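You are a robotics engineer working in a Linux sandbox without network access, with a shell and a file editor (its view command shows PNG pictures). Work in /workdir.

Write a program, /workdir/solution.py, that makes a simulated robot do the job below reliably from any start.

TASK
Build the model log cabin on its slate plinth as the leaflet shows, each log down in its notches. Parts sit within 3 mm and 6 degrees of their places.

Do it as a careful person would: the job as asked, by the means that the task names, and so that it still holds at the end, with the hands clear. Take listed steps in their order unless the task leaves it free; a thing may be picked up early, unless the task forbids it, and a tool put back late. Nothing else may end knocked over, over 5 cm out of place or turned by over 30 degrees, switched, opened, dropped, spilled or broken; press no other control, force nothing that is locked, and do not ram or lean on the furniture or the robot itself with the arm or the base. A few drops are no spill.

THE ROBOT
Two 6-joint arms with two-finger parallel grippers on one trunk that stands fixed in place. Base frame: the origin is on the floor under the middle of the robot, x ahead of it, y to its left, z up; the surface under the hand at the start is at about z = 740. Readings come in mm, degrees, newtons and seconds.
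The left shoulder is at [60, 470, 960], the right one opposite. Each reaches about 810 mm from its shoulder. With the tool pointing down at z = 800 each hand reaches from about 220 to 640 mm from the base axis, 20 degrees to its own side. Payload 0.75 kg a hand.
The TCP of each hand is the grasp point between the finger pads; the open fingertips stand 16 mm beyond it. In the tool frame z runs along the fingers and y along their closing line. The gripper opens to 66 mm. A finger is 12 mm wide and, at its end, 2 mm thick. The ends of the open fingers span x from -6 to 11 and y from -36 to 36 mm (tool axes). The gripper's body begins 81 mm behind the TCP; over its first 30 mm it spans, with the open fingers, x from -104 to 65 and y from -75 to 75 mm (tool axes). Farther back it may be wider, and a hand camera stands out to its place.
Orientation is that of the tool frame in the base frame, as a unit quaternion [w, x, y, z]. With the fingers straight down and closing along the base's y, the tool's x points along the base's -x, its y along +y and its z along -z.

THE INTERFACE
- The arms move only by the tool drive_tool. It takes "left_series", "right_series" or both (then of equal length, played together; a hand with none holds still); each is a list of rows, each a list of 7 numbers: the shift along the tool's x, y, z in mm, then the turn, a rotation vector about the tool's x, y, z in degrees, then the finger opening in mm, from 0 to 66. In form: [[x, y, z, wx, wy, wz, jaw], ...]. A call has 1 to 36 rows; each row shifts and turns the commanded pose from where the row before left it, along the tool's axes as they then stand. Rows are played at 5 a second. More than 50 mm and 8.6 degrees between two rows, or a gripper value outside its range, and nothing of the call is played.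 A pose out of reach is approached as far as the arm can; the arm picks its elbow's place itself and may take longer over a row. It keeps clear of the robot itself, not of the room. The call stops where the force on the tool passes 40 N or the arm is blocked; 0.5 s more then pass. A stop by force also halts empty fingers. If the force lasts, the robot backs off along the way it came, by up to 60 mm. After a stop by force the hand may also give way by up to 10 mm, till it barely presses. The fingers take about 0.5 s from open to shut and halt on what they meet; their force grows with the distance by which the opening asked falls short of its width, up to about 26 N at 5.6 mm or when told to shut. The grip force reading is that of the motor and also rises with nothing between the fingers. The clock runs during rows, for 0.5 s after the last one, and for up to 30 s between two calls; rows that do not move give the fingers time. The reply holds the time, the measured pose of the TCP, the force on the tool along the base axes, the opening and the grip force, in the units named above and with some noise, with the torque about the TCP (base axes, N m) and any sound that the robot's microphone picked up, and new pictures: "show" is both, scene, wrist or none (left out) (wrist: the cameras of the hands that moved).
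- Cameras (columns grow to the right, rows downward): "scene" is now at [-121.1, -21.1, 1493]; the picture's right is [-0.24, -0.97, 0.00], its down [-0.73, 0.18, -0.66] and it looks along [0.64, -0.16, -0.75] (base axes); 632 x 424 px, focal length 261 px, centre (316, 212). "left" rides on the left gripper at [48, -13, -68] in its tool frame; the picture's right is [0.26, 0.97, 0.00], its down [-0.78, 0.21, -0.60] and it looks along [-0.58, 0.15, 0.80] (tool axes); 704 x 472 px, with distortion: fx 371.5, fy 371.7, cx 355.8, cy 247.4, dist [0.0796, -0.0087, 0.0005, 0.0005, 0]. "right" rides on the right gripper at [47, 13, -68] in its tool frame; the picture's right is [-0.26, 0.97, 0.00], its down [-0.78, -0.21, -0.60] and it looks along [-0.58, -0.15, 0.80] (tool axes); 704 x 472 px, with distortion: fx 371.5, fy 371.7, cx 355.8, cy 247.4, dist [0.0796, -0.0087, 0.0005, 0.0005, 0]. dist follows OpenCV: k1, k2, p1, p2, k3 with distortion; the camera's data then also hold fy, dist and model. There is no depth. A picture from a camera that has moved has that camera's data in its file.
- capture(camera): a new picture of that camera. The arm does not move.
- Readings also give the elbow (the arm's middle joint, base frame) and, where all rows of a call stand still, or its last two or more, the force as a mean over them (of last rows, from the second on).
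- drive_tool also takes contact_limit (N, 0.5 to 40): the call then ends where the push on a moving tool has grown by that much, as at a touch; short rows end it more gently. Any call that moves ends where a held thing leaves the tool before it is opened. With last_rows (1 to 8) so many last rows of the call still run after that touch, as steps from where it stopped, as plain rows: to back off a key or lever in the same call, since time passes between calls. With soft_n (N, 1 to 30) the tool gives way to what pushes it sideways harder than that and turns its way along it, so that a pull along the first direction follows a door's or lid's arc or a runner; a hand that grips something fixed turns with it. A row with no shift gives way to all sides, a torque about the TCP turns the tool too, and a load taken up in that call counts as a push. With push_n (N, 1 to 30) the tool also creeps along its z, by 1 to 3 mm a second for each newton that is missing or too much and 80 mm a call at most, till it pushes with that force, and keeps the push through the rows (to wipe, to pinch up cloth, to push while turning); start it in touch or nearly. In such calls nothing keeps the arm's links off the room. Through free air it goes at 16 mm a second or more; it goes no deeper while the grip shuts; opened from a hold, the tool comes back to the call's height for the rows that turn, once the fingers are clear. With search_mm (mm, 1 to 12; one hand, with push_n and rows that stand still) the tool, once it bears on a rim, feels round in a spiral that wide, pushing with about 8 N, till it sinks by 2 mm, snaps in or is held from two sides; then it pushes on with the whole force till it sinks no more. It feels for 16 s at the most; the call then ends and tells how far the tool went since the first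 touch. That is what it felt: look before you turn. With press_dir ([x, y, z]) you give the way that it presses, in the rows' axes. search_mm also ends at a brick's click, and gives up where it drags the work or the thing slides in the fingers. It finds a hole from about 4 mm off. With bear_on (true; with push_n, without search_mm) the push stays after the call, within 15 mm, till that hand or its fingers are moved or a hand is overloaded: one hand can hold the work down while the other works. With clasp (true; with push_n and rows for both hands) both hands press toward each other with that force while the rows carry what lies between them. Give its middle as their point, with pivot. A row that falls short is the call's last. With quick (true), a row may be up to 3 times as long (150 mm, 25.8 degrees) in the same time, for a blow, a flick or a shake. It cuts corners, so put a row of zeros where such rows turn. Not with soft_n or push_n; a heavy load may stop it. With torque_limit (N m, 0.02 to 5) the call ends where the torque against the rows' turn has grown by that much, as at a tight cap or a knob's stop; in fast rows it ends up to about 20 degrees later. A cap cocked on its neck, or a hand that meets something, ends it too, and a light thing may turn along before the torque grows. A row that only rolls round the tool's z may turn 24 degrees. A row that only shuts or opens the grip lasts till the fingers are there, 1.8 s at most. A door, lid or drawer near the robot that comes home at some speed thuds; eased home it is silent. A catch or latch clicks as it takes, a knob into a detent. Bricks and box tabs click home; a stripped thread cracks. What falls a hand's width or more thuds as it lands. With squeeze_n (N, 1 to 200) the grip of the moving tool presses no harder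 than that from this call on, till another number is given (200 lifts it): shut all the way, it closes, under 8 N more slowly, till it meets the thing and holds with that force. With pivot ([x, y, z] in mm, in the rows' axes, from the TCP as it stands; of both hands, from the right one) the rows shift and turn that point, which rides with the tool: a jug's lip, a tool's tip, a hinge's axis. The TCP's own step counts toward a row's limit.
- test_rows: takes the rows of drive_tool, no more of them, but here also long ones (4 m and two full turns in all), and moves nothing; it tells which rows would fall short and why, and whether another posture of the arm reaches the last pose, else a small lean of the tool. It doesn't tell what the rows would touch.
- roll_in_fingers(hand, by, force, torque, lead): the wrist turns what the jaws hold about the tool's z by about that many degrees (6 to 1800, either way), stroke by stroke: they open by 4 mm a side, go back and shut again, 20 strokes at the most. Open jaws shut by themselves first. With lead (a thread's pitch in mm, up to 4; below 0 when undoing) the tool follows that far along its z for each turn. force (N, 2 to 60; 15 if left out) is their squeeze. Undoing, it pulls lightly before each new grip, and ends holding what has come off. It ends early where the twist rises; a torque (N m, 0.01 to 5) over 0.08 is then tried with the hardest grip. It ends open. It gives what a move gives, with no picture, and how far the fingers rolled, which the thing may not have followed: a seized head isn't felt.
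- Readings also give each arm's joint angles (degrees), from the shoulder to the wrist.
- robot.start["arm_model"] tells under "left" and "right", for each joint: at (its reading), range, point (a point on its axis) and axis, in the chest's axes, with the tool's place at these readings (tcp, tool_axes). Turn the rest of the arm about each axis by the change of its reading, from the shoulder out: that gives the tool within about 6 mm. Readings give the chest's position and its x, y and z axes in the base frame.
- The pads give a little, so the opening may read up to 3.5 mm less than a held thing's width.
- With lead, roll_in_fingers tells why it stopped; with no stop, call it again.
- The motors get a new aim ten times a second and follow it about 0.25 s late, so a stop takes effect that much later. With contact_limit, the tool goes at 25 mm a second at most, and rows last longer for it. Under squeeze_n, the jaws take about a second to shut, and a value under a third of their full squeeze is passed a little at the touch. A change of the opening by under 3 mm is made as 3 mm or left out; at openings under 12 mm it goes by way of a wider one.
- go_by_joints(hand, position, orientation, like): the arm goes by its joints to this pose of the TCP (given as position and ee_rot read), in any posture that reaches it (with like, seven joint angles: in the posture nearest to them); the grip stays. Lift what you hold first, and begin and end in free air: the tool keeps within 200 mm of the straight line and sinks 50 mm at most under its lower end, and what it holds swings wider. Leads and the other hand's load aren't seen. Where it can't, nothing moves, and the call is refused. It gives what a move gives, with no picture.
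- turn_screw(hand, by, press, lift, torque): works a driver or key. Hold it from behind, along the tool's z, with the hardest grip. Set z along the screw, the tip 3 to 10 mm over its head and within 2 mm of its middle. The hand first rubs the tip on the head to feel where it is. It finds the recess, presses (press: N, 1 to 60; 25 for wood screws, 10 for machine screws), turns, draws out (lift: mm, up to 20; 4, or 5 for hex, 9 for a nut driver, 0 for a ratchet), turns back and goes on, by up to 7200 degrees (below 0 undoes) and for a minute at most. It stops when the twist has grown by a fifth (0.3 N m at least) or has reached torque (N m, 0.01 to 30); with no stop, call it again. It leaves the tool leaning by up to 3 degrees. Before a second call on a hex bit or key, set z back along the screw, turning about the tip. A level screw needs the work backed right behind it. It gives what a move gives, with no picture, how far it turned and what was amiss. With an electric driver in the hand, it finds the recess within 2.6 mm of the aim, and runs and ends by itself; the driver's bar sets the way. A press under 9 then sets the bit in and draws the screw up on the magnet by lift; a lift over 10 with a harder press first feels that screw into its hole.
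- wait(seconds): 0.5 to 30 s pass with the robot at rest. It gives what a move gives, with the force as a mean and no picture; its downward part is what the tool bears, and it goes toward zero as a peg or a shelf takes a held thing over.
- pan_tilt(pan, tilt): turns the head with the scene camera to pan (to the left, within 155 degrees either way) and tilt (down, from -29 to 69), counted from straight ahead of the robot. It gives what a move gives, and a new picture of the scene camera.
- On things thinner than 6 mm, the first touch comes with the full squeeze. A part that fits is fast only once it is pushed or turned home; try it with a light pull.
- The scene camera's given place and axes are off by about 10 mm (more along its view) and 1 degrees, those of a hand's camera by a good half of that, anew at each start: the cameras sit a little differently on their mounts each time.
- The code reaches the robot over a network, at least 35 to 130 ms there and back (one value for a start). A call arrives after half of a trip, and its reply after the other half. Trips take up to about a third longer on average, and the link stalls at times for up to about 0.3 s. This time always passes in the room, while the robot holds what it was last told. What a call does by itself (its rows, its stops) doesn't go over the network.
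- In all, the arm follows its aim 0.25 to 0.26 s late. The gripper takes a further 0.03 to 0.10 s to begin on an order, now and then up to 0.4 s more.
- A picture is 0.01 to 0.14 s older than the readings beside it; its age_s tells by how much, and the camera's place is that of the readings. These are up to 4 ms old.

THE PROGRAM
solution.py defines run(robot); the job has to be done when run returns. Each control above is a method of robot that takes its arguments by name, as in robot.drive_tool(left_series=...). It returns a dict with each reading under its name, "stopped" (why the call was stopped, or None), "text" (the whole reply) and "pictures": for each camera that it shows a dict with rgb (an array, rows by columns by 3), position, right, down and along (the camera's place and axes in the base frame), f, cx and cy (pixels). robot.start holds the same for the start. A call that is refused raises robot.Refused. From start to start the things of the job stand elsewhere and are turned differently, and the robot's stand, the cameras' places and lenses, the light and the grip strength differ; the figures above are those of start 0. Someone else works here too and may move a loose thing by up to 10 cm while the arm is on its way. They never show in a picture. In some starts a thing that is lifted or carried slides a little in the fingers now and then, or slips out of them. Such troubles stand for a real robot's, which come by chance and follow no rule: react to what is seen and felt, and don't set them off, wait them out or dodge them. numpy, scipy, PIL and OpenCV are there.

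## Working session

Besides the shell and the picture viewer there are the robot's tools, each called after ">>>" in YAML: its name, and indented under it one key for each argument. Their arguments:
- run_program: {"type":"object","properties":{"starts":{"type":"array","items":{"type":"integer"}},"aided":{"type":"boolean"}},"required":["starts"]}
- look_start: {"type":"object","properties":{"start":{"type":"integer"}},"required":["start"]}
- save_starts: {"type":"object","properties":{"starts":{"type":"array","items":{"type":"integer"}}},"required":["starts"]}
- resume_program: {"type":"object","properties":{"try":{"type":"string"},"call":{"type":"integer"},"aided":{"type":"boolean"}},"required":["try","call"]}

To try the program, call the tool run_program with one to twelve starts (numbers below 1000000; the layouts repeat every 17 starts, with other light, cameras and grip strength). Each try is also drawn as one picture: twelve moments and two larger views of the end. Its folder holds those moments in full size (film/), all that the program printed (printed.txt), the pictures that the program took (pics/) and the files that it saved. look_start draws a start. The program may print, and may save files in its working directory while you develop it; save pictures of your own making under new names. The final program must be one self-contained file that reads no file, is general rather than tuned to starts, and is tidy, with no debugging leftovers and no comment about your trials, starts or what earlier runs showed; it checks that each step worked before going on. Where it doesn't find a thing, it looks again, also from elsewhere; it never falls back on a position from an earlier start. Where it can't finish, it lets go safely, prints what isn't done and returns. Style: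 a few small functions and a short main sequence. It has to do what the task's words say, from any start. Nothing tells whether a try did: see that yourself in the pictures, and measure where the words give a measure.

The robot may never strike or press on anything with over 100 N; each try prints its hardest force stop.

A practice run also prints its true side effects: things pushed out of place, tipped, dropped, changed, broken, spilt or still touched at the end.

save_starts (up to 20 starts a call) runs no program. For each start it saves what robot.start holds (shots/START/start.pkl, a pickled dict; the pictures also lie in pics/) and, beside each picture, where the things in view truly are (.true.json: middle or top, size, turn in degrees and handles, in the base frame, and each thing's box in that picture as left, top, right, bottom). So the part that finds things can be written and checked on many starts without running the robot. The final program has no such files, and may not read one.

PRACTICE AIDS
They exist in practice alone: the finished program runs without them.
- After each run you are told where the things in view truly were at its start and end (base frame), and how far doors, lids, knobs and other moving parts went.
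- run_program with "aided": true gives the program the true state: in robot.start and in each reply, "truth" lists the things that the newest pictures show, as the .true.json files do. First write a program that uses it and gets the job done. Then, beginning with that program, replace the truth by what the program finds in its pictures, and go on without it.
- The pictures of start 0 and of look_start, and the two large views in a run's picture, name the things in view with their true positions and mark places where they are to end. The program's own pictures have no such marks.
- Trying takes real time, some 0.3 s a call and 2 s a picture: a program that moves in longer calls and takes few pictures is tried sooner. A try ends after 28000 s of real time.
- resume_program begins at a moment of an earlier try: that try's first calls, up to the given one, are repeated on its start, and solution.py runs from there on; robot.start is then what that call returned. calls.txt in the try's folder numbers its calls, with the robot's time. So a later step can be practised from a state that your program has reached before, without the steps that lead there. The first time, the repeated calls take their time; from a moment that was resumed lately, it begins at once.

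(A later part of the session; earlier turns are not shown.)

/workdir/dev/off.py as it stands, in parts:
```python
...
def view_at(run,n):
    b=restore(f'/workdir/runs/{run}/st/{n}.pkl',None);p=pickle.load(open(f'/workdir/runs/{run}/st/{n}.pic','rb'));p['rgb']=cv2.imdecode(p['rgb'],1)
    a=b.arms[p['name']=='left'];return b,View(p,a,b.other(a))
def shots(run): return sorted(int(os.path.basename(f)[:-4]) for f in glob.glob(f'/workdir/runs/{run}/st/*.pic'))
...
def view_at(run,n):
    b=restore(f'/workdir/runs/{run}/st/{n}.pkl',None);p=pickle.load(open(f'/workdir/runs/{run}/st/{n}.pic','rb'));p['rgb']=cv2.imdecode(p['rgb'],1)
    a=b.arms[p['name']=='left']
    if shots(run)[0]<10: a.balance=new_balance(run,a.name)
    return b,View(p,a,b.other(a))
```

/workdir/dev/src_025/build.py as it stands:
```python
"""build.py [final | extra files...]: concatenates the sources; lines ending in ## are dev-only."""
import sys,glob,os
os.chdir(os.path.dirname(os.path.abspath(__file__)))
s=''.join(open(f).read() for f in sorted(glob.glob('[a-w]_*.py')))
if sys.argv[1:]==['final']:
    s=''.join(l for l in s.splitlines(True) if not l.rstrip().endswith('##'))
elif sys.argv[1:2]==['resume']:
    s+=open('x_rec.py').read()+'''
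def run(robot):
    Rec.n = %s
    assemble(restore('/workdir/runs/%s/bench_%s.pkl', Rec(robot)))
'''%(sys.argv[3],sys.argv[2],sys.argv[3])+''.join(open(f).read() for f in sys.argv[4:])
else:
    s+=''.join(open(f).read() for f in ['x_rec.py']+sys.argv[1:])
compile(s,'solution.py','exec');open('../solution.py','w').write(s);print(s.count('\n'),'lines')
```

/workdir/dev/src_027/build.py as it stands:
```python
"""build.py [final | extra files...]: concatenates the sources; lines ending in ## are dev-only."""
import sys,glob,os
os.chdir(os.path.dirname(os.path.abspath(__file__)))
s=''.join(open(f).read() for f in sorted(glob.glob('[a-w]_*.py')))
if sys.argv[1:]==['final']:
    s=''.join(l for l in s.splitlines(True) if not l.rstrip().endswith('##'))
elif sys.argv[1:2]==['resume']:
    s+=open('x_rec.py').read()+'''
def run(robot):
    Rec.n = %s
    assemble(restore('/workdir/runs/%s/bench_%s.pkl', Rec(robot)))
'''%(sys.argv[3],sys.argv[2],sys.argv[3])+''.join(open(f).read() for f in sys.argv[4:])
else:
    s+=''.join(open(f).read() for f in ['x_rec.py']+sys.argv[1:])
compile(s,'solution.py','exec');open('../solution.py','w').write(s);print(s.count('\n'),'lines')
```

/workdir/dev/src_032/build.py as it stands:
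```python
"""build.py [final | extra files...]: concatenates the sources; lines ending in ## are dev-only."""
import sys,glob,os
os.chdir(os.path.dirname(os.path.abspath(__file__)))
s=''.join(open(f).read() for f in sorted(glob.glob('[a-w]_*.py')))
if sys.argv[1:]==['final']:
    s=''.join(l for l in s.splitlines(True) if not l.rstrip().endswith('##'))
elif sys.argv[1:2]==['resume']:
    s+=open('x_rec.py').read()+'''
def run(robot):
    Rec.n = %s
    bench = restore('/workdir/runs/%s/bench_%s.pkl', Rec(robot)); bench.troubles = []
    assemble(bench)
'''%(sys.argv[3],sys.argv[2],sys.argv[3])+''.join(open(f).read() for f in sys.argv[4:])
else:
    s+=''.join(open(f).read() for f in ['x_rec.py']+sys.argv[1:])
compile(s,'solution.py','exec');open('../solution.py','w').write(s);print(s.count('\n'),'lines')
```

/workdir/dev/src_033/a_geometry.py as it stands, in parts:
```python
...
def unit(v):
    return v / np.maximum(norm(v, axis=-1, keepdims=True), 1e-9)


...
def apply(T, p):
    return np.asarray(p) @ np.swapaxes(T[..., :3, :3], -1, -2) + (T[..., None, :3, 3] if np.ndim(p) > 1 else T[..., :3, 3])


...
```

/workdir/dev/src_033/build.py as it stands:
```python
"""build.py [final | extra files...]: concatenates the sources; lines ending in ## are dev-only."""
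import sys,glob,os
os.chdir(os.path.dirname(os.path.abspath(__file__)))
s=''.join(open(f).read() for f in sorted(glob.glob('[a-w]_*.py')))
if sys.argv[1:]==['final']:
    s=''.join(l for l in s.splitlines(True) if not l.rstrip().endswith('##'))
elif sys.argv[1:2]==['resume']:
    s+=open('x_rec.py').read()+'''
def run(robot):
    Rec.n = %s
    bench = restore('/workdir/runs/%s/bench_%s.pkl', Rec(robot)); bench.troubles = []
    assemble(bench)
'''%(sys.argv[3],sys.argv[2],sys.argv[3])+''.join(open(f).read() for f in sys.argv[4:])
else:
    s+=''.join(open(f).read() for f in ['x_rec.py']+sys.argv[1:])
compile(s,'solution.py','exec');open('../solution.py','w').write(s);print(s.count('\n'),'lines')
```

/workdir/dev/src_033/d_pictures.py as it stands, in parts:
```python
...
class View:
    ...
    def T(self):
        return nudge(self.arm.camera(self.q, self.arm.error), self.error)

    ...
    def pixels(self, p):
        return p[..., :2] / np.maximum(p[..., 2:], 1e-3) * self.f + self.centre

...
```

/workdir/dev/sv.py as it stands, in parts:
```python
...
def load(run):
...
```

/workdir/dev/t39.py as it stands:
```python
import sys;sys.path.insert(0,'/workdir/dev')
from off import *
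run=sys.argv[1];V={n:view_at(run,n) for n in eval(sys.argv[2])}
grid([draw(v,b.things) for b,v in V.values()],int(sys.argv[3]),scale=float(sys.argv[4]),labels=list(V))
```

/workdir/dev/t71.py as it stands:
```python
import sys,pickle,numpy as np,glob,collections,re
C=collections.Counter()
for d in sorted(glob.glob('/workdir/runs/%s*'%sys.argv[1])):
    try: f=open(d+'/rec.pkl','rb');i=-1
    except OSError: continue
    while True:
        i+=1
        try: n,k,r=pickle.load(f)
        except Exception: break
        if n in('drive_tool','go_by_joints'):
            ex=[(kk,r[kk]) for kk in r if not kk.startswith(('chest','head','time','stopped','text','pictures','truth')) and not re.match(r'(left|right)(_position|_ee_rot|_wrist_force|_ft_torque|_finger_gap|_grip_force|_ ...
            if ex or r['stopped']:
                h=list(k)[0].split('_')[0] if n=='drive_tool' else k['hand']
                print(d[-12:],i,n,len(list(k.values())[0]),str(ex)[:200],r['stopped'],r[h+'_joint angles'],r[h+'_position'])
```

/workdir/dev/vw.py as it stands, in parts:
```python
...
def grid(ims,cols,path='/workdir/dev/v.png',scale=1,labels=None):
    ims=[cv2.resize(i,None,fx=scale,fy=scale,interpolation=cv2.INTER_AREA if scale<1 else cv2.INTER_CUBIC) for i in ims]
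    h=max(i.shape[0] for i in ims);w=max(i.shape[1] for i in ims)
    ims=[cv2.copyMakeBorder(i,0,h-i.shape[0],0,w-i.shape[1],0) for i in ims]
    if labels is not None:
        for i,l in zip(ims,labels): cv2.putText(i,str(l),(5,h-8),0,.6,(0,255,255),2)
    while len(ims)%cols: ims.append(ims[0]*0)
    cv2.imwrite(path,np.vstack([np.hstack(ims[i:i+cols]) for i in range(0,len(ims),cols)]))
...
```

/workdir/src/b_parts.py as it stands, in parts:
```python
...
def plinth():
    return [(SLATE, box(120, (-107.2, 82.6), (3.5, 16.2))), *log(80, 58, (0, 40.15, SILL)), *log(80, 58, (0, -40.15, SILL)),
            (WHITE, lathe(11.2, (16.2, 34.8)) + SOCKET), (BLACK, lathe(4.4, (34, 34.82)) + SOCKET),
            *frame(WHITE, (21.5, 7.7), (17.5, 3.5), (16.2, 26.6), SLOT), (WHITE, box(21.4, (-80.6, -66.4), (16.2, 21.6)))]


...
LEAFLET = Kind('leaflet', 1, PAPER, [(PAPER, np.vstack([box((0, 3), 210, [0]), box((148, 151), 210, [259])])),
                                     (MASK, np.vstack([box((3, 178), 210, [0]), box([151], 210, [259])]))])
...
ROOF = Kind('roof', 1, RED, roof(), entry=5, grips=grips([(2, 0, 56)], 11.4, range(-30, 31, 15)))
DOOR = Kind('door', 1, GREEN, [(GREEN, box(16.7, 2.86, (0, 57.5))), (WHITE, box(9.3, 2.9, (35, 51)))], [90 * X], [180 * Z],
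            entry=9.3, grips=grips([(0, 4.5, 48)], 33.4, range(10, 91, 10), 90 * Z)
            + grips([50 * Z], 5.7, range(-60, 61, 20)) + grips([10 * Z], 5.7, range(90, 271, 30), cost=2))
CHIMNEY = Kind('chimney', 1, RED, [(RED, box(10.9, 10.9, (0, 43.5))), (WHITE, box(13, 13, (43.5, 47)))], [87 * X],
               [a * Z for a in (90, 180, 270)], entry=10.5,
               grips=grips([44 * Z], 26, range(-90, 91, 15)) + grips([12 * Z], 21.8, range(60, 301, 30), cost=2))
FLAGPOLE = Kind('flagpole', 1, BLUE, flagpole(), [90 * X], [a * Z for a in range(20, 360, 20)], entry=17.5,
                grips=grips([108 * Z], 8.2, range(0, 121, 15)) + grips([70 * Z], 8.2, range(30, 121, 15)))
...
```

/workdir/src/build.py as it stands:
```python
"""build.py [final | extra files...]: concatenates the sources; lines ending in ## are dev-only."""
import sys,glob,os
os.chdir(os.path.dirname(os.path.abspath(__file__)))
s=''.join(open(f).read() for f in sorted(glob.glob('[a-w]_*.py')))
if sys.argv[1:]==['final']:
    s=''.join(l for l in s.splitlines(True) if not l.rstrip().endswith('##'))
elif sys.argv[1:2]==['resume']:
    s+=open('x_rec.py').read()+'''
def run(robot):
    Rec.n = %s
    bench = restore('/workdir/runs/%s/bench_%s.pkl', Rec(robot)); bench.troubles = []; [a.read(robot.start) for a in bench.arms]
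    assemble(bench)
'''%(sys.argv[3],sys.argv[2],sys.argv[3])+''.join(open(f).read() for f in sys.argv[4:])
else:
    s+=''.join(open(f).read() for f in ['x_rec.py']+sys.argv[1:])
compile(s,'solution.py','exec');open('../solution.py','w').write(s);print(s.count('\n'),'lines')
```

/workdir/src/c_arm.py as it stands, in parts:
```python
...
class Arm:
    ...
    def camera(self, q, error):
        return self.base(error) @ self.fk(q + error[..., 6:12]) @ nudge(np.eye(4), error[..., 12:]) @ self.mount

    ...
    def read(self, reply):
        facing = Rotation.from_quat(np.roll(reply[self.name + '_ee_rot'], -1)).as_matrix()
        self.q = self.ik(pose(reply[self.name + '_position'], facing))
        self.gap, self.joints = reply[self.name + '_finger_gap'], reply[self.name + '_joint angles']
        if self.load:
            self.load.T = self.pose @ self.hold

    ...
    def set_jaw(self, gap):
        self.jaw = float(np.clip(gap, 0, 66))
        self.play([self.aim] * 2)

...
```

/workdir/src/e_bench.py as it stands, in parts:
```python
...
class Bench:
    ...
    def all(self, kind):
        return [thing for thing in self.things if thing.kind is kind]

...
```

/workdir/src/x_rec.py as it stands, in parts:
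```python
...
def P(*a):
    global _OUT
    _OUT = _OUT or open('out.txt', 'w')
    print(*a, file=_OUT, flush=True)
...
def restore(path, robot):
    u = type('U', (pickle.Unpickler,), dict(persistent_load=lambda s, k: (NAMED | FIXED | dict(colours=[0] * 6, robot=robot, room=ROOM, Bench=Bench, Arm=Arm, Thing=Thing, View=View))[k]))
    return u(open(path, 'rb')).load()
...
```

```bash
cd /workdir/dev; export OMP_NUM_THREADS=1 OPENBLAS_NUM_THREADS=1; python score.py 034; python t71.py 034 | cut -c1-250 | tail; grep -h "resync" ../runs/034_start74/out.txt | head -5; grep -c resync ../runs/034*/out.txt
```

```text
034_start58 L7 END [] call 1712 | retries [] | straightened 19 | passes 5
   MINE 0.3 0.9 1.0 0.7 0.7 0.7 0.3 0.5 0.2 1.2 0.3 0.5 0.7 0.6 0.3 0.6 0.8 0.6 0.5
   TRUE 0.5 1.1 1.0 1.1 0.5 0.8 0.8 0.9 0.9 1.1 1.1 1.0 - 1.2 1.1 0.7 - - - | yaw<=0 tilt<=0
   1:short log is not where it was call 151
034_start59 L8 END [] call 1503 | retries [] | straightened 19 | passes 1
   MINE 0.9 0.4 0.6 0.3 0.5 0.8 0.8 0.8 0.9 0.2 0.8 0.8 0.5 0.6 0.8 1.8 1.0 0.5 0.3
   TRUE 0.6 0.4 0.9 0.7 0.6 1.0 0.9 0.7 0.9 0.7 0.7 1.0 - 1.2 1.4 2.0 - - - | yaw<=1 tilt<=0
034_start60 L9 END [] call 1635 | retries [] | straightened 19 | passes 3
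   MINE 1.0 0.6 0.5 0.6 0.5 0.6 0.9 1.1 1.0 0.6 0.8 0.7 0.6 0.7 0.4 0.7 0.7 0.8 0.1
   TRUE 1.3 0.5 0.6 0.9 1.3 0.9 0.6 0.4 1.4 1.1 0.8 1.4 - 1.2 1.3 1.0 - - - | yaw<=1 tilt<=0
   1:short log is not where it was call 157
034_start63 L12 END [] call 1529 | retries [] | straightened 19 | passes 2
   MINE 0.8 0.5 0.7 0.4 0.5 0.5 0.7 0.7 0.9 1.0 1.5 1.5 0.5 0.7 0.4 0.4 0.9 0.6 0.6
   TRUE 0.9 0.6 0.7 0.6 0.9 1.9 0.7 0.6 1.1 1.5 2.1 1.7 - 1.3 1.1 0.7 - - - | yaw<=1 tilt<=0
034_start68 L0 END [] call 1595 | retries [] | straightened 19 | passes 4
   MINE 0.6 0.4 1.5 0.2 0.6 0.6 1.0 0.6 0.8 0.8 0.4 0.3 0.7 0.6 0.7 0.5 0.5 0.8 0.5
   TRUE 1.4 1.5 0.6 0.7 0.6 0.4 0.6 0.6 1.0 0.7 0.9 0.9 - 1.1 1.3 1.3 - - - | yaw<=1 tilt<=0
034_start71 L3 END [] call 1549 | retries [] | straightened 19 | passes 1
   MINE 0.3 0.5 0.5 0.3 0.6 0.4 0.9 0.5 0.5 0.8 0.8 0.2 0.2 0.6 0.6 0.7 0.8 0.9 0.7
   TRUE 1.6 0.8 0.6 0.6 1.3 0.5 1.5 0.6 0.7 0.8 0.8 0.8 - 1.8 1.3 1.0 - - - | yaw<=1 tilt<=0
   9:fingers missed short log call 728
034_start73 L5 END [] call 1609 | retries [] | straightened 19 | passes 1
   MINE 1.2 1.0 0.3 0.8 0.7 0.4 0.8 0.5 0.7 0.2 1.1 0.7 0.3 1.4 0.3 0.6 0.7 0.7 0.4
   TRUE 1.5 1.6 0.6 0.5 1.5 1.0 0.6 0.5 1.5 1.2 0.8 1.2 - 1.7 1.4 0.7 - - - | yaw<=1 tilt<=0
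   13:right hand lost its part call 1032
034_start74 L6 END [] call 1730 | retries [] | straightened 19 | passes 4
   MINE 0.5 1.2 0.7 0.4 1.3 0.3 0.7 0.8 0.5 0.3 0.4 0.6 0.3 1.4 0.8 0.4 0.6 0.7 0.2
   TRUE 0.5 0.5 0.8 0.4 0.5 0.5 0.8 0.4 1.4 1.2 1.5 0.7 - 1.1 1.4 1.1 - - - | yaw<=1 tilt<=0
   1:short log is not where it was call 156
034_start91 L6 END [] call 1631 | retries [] | straightened 19 | passes 4
   MINE 0.4 0.9 0.6 0.5 0.6 0.2 0.9 0.7 0.6 0.2 1.1 0.5 0.3 0.5 0.9 1.3 0.1 0.3 0.5
   TRUE 0.8 0.5 0.8 0.4 1.3 0.8 0.8 0.4 1.2 2.1 1.0 0.7 - 1.3 1.4 1.6 - - - | yaw<=1 tilt<=0
/034_start73 1032 drive_tool 4 [] stopped in row 4 (right hand): the held thing left the tool; the commanded pose is now the measured one [-56.1, 11.7, 0.0, 130.3, 3.0, 39.7, 30.4] [231.6, -714.0, 805.6]
    resync left [ 0.07  0.02 -0.35  0.03  0.29 -0.12]
    resync right [ 0.17 -0.22 -0.03 -0.19 -0.12  0.14]
    resync right [ 0.12 -0.65 -0.48 -0.09  0.39  0.26]
    resync left [ 0.21 -0.89 -0.39  0.05  0.14 -0.26]
    resync right [ 0.01 -1.38 -0.85  0.34  0.18 -0.26]
../runs/034_start58/out.txt:67
../runs/034_start59/out.txt:63
../runs/034_start60/out.txt:67
../runs/034_start63/out.txt:63
../runs/034_start68/out.txt:63
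../runs/034_start71/out.txt:67
../runs/034_start73/out.txt:67
../runs/034_start74/out.txt:67
../runs/034_start91/out.txt:63
```

View /workdir/runs/034_start74/film.png

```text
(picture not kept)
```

```bash
cd /workdir/dev; export OMP_NUM_THREADS=1 OPENBLAS_NUM_THREADS=1; cat vw.py; cat > t74.py <<'E'
import sys,re;sys.path.insert(0,'/workdir/dev')
from off import *
runs={}
for d in sorted(glob.glob('/workdir/runs/03[234]_*')):
    r=os.path.basename(d);runs[int(r.split('start')[1])%17]=r
print(sorted(runs))
ims=[];lab=[]
for L,run in sorted(runs.items()):
    cps=sorted(int(f.split('_')[-1][:-4]) for f in glob.glob(f'/workdir/runs/{run}/bench_*.pkl'))
    leaf=restore(f'/workdir/runs/{run}/bench_{cps[0]}.pkl',None).all(LEAFLET)[0]
    u,w=np.meshgrid(np.linspace(210,-210,630),np.linspace(1,0,446));G=apply(leaf.T,np.c_[148*w.ravel(),u.ravel(),259*w.ravel()])
    best=np.zeros(len(G));out=np.zeros((len(G),3));cand=[]
    for n in shots(run):
        if n<20: continue
        b=restore(f'/workdir/runs/{run}/st/{n}.pkl',None);p=pickle.load(open(f'/workdir/runs/{run}/st/{n}.pic','rb'));a=b.arms[p['name']=='left'];T=a.camera(a.q,a.error)
        c=apply(inv(T),apply(leaf.T,[25,-150,45]));ok=abs(c[0])<.75*c[2] and -.55*c[2]<c[1]<-.0*c[2]
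        nrm=leaf.T[:3,:3]@np.array([-.866,0,.5]);cand.append((ok*(unit(T[:3,3]-apply(leaf.T,[25,-150,45]))@nrm)/c[2]**2,n))
    n=max(cand)[1];b,v=view_at(run,n);uv=v.pixels(apply(inv(v.T),G)).reshape(446,630,2).astype(np.float32)
    im=np.clip(cv2.remap(v.rgb,uv,None,cv2.INTER_CUBIC)[...,::-1]*1.1,0,255).astype(np.uint8);ims.append(cv2.resize(im[290:,320:],None,fx=1,fy=1));lab.append('L%d'%L)
grid(ims,4,scale=1,labels=lab)
E
python t74.py
```

```text
import pickle,cv2,numpy as np,sys
def grid(ims,cols,path='/workdir/dev/v.png',scale=1,labels=None):
    ims=[cv2.resize(i,None,fx=scale,fy=scale,interpolation=cv2.INTER_AREA if scale<1 else cv2.INTER_CUBIC) for i in ims]
    h=max(i.shape[0] for i in ims);w=max(i.shape[1] for i in ims)
    ims=[cv2.copyMakeBorder(i,0,h-i.shape[0],0,w-i.shape[1],0) for i in ims]
    if labels is not None:
        for i,l in zip(ims,labels): cv2.putText(i,str(l),(5,h-8),0,.6,(0,255,255),2)
    while len(ims)%cols: ims.append(ims[0]*0)
    cv2.imwrite(path,np.vstack([np.hstack(ims[i:i+cols]) for i in range(0,len(ims),cols)]))
if __name__=='__main__':
    L=pickle.load(open(sys.argv[1],'rb'));idx=eval(sys.argv[2])
    grid([L[i][2]['pictures'][L[i][0]]['rgb'][:,:,::-1].copy() for i in idx],int(sys.argv[3]),scale=float(sys.argv[4]),labels=idx)
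[0, 1, 2, 3, 4, 5, 6, 7, 8, 9, 10, 11, 12, 13, 14, 15, 16]
```

View /workdir/dev/v.png

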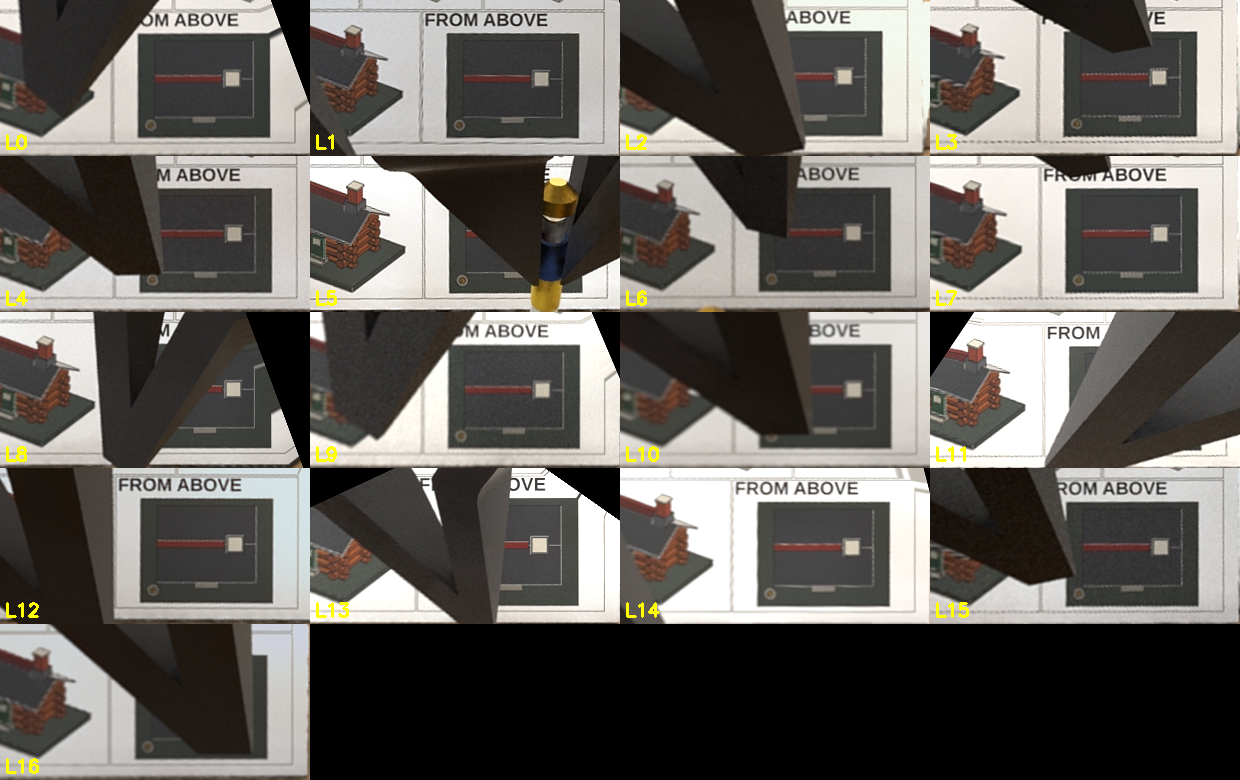

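```bash
cd /workdir/dev; export OMP_NUM_THREADS=1 OPENBLAS_NUM_THREADS=1; cat > t75.py <<'E'
import sys,re;sys.path.insert(0,'/workdir/dev')
from off import *
ims=[];lab=[]
for run in ['034_start59','034_start60','034_start71','034_start73','033_start45']:
    cand={1:[],-1:[],0:[]}
    for n in shots(run):
        b=restore(f'/workdir/runs/{run}/st/{n}.pkl',None)
        if not b.all(DOOR) or not b.all(LEAFLET): continue
        p=pickle.load(open(f'/workdir/runs/{run}/st/{n}.pic','rb'));a=b.arms[p['name']=='left'];T=a.camera(a.q,a.error);D=b.all(DOOR)[0]
        c=apply(inv(T),D.middle);ok=abs(c[0])<.5*c[2] and -.55*c[2]<c[1]<.1*c[2]
        for s in (1,-1):
            if 12 not in b.built or (T[:3,3]-D.middle)@b.plinth.T[:3,1]<0: cand[s].append((ok*(unit(T[:3,3]-D.middle)@D.T[:3,1]*s)**3/c[2],n))
        leaf=b.all(LEAFLET)[0];m=apply(leaf.T,[20,-10,35]);c=apply(inv(T),m);ok=abs(c[0])<.4*c[2] and -.55*c[2]<c[1]<-.1*c[2];cand[0].append((ok/c[2],n))
    for s in (1,-1):
        n=max(cand[s])[1];b,v=view_at(run,n);D=b.all(DOOR)[0];u,w=np.meshgrid(np.linspace(25*s,-25*s,250),np.linspace(65,-5,350))
        uv=v.pixels(apply(inv(v.T)@D.T,np.c_[u.ravel(),0*u.ravel()+2.9*s,w.ravel()])).reshape(350,250,2).astype(np.float32)
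        ims.append(np.clip(cv2.remap(v.rgb,uv,None,cv2.INTER_CUBIC)[...,::-1]*1.3,0,255).astype(np.uint8));lab.append('%s %d %d'%(run[-2:],n,s))
    n=max(cand[0])[1];b,v=view_at(run,n);leaf=b.all(LEAFLET)[0];u,w=np.meshgrid(np.linspace(20,-40,250),np.linspace(.28,0,350))
    uv=v.pixels(apply(inv(v.T)@leaf.T,np.c_[148*w.ravel(),u.ravel(),259*w.ravel()])).reshape(350,250,2).astype(np.float32)
    ims.append(np.clip(cv2.remap(v.rgb,uv,None,cv2.INTER_CUBIC)[...,::-1]*1.1,0,255).astype(np.uint8));lab.append('leaf')
o=np.arange(15).reshape(5,3).T.ravel();grid([ims[i] for i in o],5,scale=1,labels=[lab[i] for i in o])
E
python t75.py
```

```text
(no output)
```

View /workdir/dev/v.png

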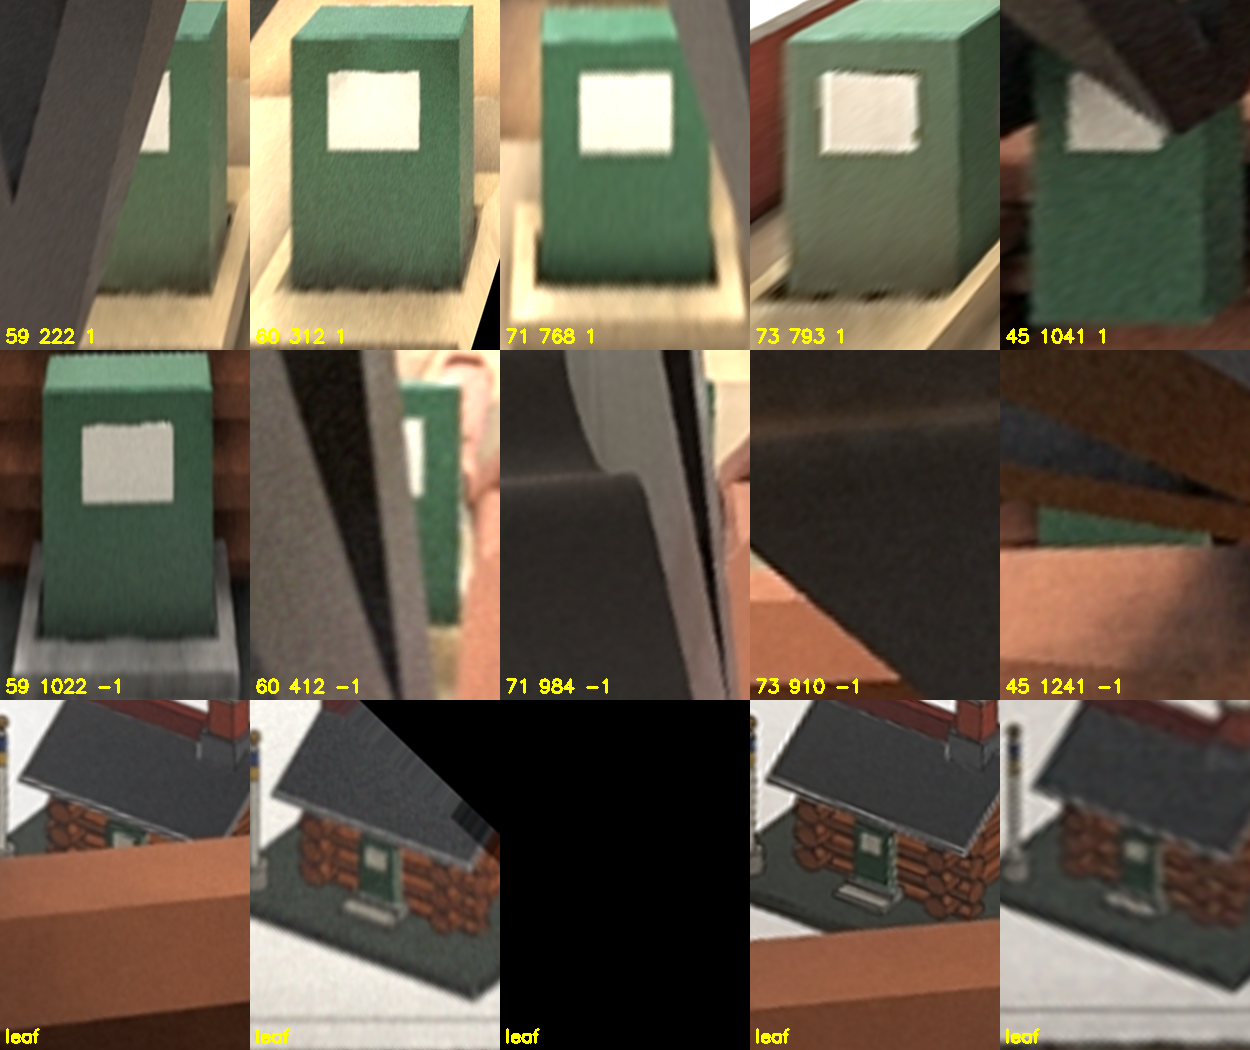

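```bash
cd /workdir/dev; export OMP_NUM_THREADS=1 OPENBLAS_NUM_THREADS=1; grep -B26 -A12 "^TROUBLE" ../runs/034_start71/out.txt | grep -v "slack\|explain" | cut -c1-170 | head -34; grep "^plan" ../runs/034_start71/out.txt | sed -n 10,11p | cut -c1-120;  echo; grep -B22 "^TROUBLE" ../runs/034_start73/out.txt | grep -v "slack\|explain" | cut -c1-170; python t39.py 034_start71 "[n for n in shots(run) if 705<n<728]" 2 1
```

```text
  ALL 0.5 0.4 0.4 0.2 1.3 0.6 0.8 0.6 0.7 tilt [ 0.08 -0.1 ] z 740.2
    resync right [ 0.14 -1.1  -0.02  0.06 -0.08  0.35]
    resync left [-0.02 -0.82 -0.11 -0.06 -0.01 -0.23]
STEP 9 short log call 699 time 971.8 cpu 134 04:35:54
plan right short log [ 223.96 -540.64  758.65] cost 6.4 grip 7 jaw 36 [ -37.78   23.54  135.25   17.31   35.35 -136.73] [-0.11  0.26 -0.96] cant 7
  sides short log [0.81 0.8  0.57 0.81] [-4.71 -3.73 -3.68 -3.87] [ 1.    0.71 -0.   -0.71] 0
  seen 0.81 [ 1.2  -0.58  0.   -0.    0.   -0.02] call 708
    creep 14.2 -> 27.3 owed 0.0 [1.15 1.38 0.25 0.49 0.54 0.15]
    creep 9.5 -> 18.0 owed 0.0 [0.14 0.87 0.22 0.44 0.59 0.33]
    creep 8.0 -> 9.7 owed 0.0 [0.24 0.93 0.23 0.35 0.67 0.27]
    creep 8.0 -> 2.2 owed 0.0 [ 0.44  0.09 -0.03  0.25  0.74  0.16]
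    creep 7.8 -> 14.9 owed 0.0 [-0.08 -0.69 -0.18 -0.12  0.3   0.24]
    creep 5.2 -> 9.6 owed 0.0 [-0.66 -0.58 -0.08 -0.01  0.5   0.38]
    creep 3.3 -> 6.3 owed 0.0 [-0.38 -0.15  0.    0.11  0.38  0.18]
    creep 3.0 -> 2.5 owed 0.0 [-0.6   0.41  0.18  0.06  0.42  0.16]
    creep 2.5 -> 0.2 owed 0.0 [0.29 0.49 0.1  0.11 0.36 0.14]
  gap 0.0 19.7
    creep 3.0 -> 5.2 owed 0.0 [-0.82 -0.68 -0.09  0.27  0.55 -0.09]
    creep 3.0 -> 3.2 owed 0.0 [ 0.09 -1.23 -0.35  0.21  0.47 -0.24]
    creep 3.0 -> 0.9 owed 0.0 [ 0.76 -2.19 -0.69  0.14  0.21 -0.33]
    creep 30.0 -> 22.0 owed 0.0 [ 1.14 -0.94 -0.39  0.3  -0.21 -0.26]
    creep 22.0 -> -0.1 owed 0.0 [ 2.16 -0.94 -0.5   0.32 -0.08  0.03]
TROUBLE the fingers missed the short log call 728 
    resync right [-0.08 -0.44 -0.93  0.06  0.32  0.15]
    resync left [-0.02 -0.82 -0.13 -0.06  0.01 -0.23]
plinth 0.79 [-0.4   0.32 -0.18 -0.1  -0.08 -0.01]
INSPECT 8 short log 0.79 0.79 [-0.54  0.1   0.12 -0.29  0.04  0.57] off 0.6 rise 0.4 call 749
  ALL 0.5 0.4 0.3 0.2 1.3 0.7 0.8 0.6 0.6 tilt [ 0.02 -0.03] z 740.1
    resync right [ 0.04 -0.73 -0.33  0.01  0.02  0.39]
    resync left [ 0.   -0.65 -0.24 -0.12  0.05 -0.08]
plan right short log [ 223.96 -540.64  758.65] cost 6.4 grip 7 jaw 36 [ -37.78   23.54  135.25   17.31   35.35 -136.73] 
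plan right short log [ 295.91 -550.87  758.65] cost 1.3 grip 4 jaw 36 [-24.22  24.4  130.33   3.64  24.08  53.58] [ 0. -

STOPPED time: 1348.1
left_position: [339.7, 318.2, 981.7]
left_ee_rot: [0.002, 0.004, 1.0, 0.0]
left_wrist_force: [-0.4, 0.2, -0.6]
left_ft_torque: [-0.08, -0.05, -0.06]
left_finger_gap: 65.9
left_grip_force: 0.0
left_joint angles: [28.5, -5.8, 0.0, 111.8, -0.1, 73.7, 28.1]
left_elbow: [86.0, 456.0, 1264.0]
right_position: [231.6, -714.0, 805.6]
right_ee_rot: [-0.011, 0.7, 0.714, 0.019]
right_wrist_force: [-1.4, 2.2, 0.1]
right_ft_torque: [-0.02, -0.02, 0.0]
right_finger_gap: 0.0
right_grip_force: 25.7
right_joint angles: [-56.1, 11.7, 0.0, 130.3, 3.0, 39.7, 30.4]
right_elbow: [125.9, -569.1, 1242.0]
right joints allow a turn about the tool's z of: [140.0, -200.0]
chest position: [-0.0, 0.2, 960.3]
chest axes: [[1.0, 0.0, 0.0], [0.0, 1.0, 0.0], [0.0, 0.0, 1.0]]
head pan, tilt: [-15.7, 57.5]
stopped in row 4 (right hand): the held thing left the tool; the commanded pose is now the measured one
TROUBLE the right hand lost its part call 1032 
```

View /workdir/dev/v.png

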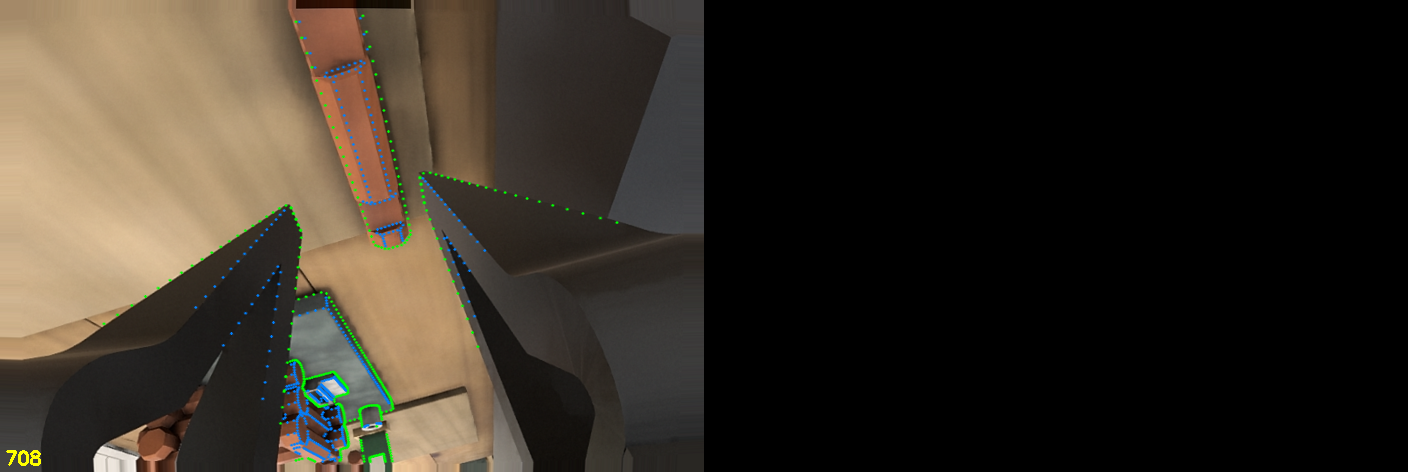

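```bash
cd /workdir/dev; cat > t76.py <<'E'
import glob,re
n=0
for d in sorted(glob.glob('/workdir/runs/0[123]*')):
    try: L=open(d+'/out.txt').read().splitlines()
    except OSError: continue
    step='';n+=sum(l.startswith('STEP') for l in L)>15
    for i,l in enumerate(L):
        if l.startswith('STEP'): step=l.split('call')[0];s0=i
        if l.startswith('TROUBLE') and ('lost' in l or 'not show' in l):
            h='left' if 'left' in l else 'right';pos=[x for x in L[max(s0,i-25):i] if x.startswith(h+'_position')]
            print(d[14:],step,l[8:40],pos[-1][14:] if pos else '',[x.split()[0] for x in L[s0:i] if x.strip().startswith(('gap','pass','watch','SUNK','seating'))],L[-1][:20])
print(n)
E
python t76.py; cat ../src/x_exp9.py ../src/x_exp8.py | head -50; ls /workdir/runs/034_start59/bench_* | xargs -n1 basename | tr '\n' ' '; grep STEP ../runs/034_start59/out.txt | tail -7 | cut -c1-40
```

```text
019_start10 STEP 7 long log  the left hand lost its part call  [481.9, 180.0, 803.3] ['gap'] END [] call 1968
025_start24 STEP 7 long log  the left hand lost its part call  [382.1, 161.5, 798.1] ['gap'] END [] call 1767
025_start28 STEP 11 long log  the left hand lost its part call  [469.4, 129.2, 816.9] ['gap'] END [] call 1810
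032_start23 STEP 12 door  the door does not show in the ha  ['gap', 'watch', 'SUNK'] END ['short log', 'l
034_start73 STEP 13 gable  the right hand lost its part cal : [231.6, -714.0, 805.6] ['gap'] END [] call 1609
45


def run(robot):
    for name in ('left', 'right'):
        pickle.dump(robot.capture(camera=name), open(name + '.pkl', 'wb'))


import re
def limit(robot, arm, y, z, cant, spin, jaw, lean=0):
    R = rot(cant * Y) @ rot(90 * Z) @ rot(lean * Y) @ rot(spin * Z) @ rot(180 * Y)
    xs = np.arange(280, 135, -5.)
    q = arm.ik(pose(np.c_[xs, xs * 0 + y, xs * 0 + z], R))
    path = [*np.linspace(arm.aim, q[0], 8)[1:], *q[1:]]
    arm.jaw = jaw
    try:
        r = robot.test_rows(**arm.rows(np.array(path)))
    except robot.Refused as e:
        P(arm.name, y, z, cant, spin, jaw, 'refused', e); return
    m = re.search(r'\(row (\d+): ([^;]*); short by ([\d.]+)', r['text'])
    P(arm.name, 'y', y, 'z', z, 'cant', cant, 'spin', spin, 'lean', lean, 'jaw', jaw, '->', (280 - 5 * (int(m[1]) - 7) + float(m[3]), m[2][-22:], q[min(max(int(m[1]) - 7, 0), len(q) - 1)].round()) if m else r['text'][:80])

def run(robot):
    bench = Bench(robot)
    right, left = bench.arms
    for arm in bench.arms[::-1]:
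        arm.move([arm.home]); arm.resync()
    for jaw in (45, 35, 27):
        right.set_jaw(jaw)
        for y in (-300, -440, -550):
            for cant in (0, 8, 16, 24, 32):
                limit(robot, right, y, 766, cant, 0, jaw)
    for lean in (-30, 30):
        for cant in (0, 16):
            limit(robot, right, -300, 766, cant, 0, jaw, lean)
    right.set_jaw(42)
    for spin in (0, 90, 270):
        for cant in (0, 15, 30, 45):
            limit(robot, right, -100, 800, cant, spin, 42)
bench_1027.pkl bench_1093.pkl bench_1163.pkl bench_1257.pkl bench_1327.pkl bench_1407.pkl bench_150.pkl bench_218.pkl bench_290.pkl bench_362.pkl bench_430.pkl bench_501.pkl bench_578.pkl bench_646.pkl bench_716.pkl bench_78.pkl bench_788.pkl bench_863.pkl bench_946.pkl STEP 12 door call 946 time 1329.2 cpu 15
STEP 13 gable call 1027 time 1429.6 cpu 
STEP 14 gable call 1093 time 1512.0 cpu 
STEP 15 long log call 1163 time 1598.3 c
STEP 16 roof call 1257 time 1725.1 cpu 1
STEP 17 chimney call 1327 time 1814.2 cp
STEP 18 flagpole call 1407 time 1907.3 c
```

```bash
cd /workdir/src; export OMP_NUM_THREADS=1 OPENBLAS_NUM_THREADS=1; cat > x_drop.py <<'E'


TROUBLES = 12
_n = int(os.getcwd().split('start')[-1]) if 'start' in os.getcwd() else 0
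DROP = [[DOOR, CHIMNEY, FLAGPOLE], [ROOF, CHIMNEY, FLAGPOLE], [DOOR, ROOF, FLAGPOLE]][_n % 3]
_pick = pick
def pick(bench, parts, seat):
    arm = _pick(bench, parts, seat)
    if arm.load.kind in DROP:
        DROP.remove(arm.load.kind); P('DROPPING', arm.load.kind.name)
        arm.set_jaw(arm.gap + 22); arm.set_jaw(0)
    return arm
E
python build.py x_drop.py; cd ../dev; python -c "
import sys;sys.path.insert(0,'/workdir/dev')
from off import *
print(DROP)"
```

```text
1691 lines
[<solution.Kind object at 0x7f6039e6d9d0>, <solution.Kind object at 0x7f6039e6dae0>, <solution.Kind object at 0x7f6039be4250>]
```

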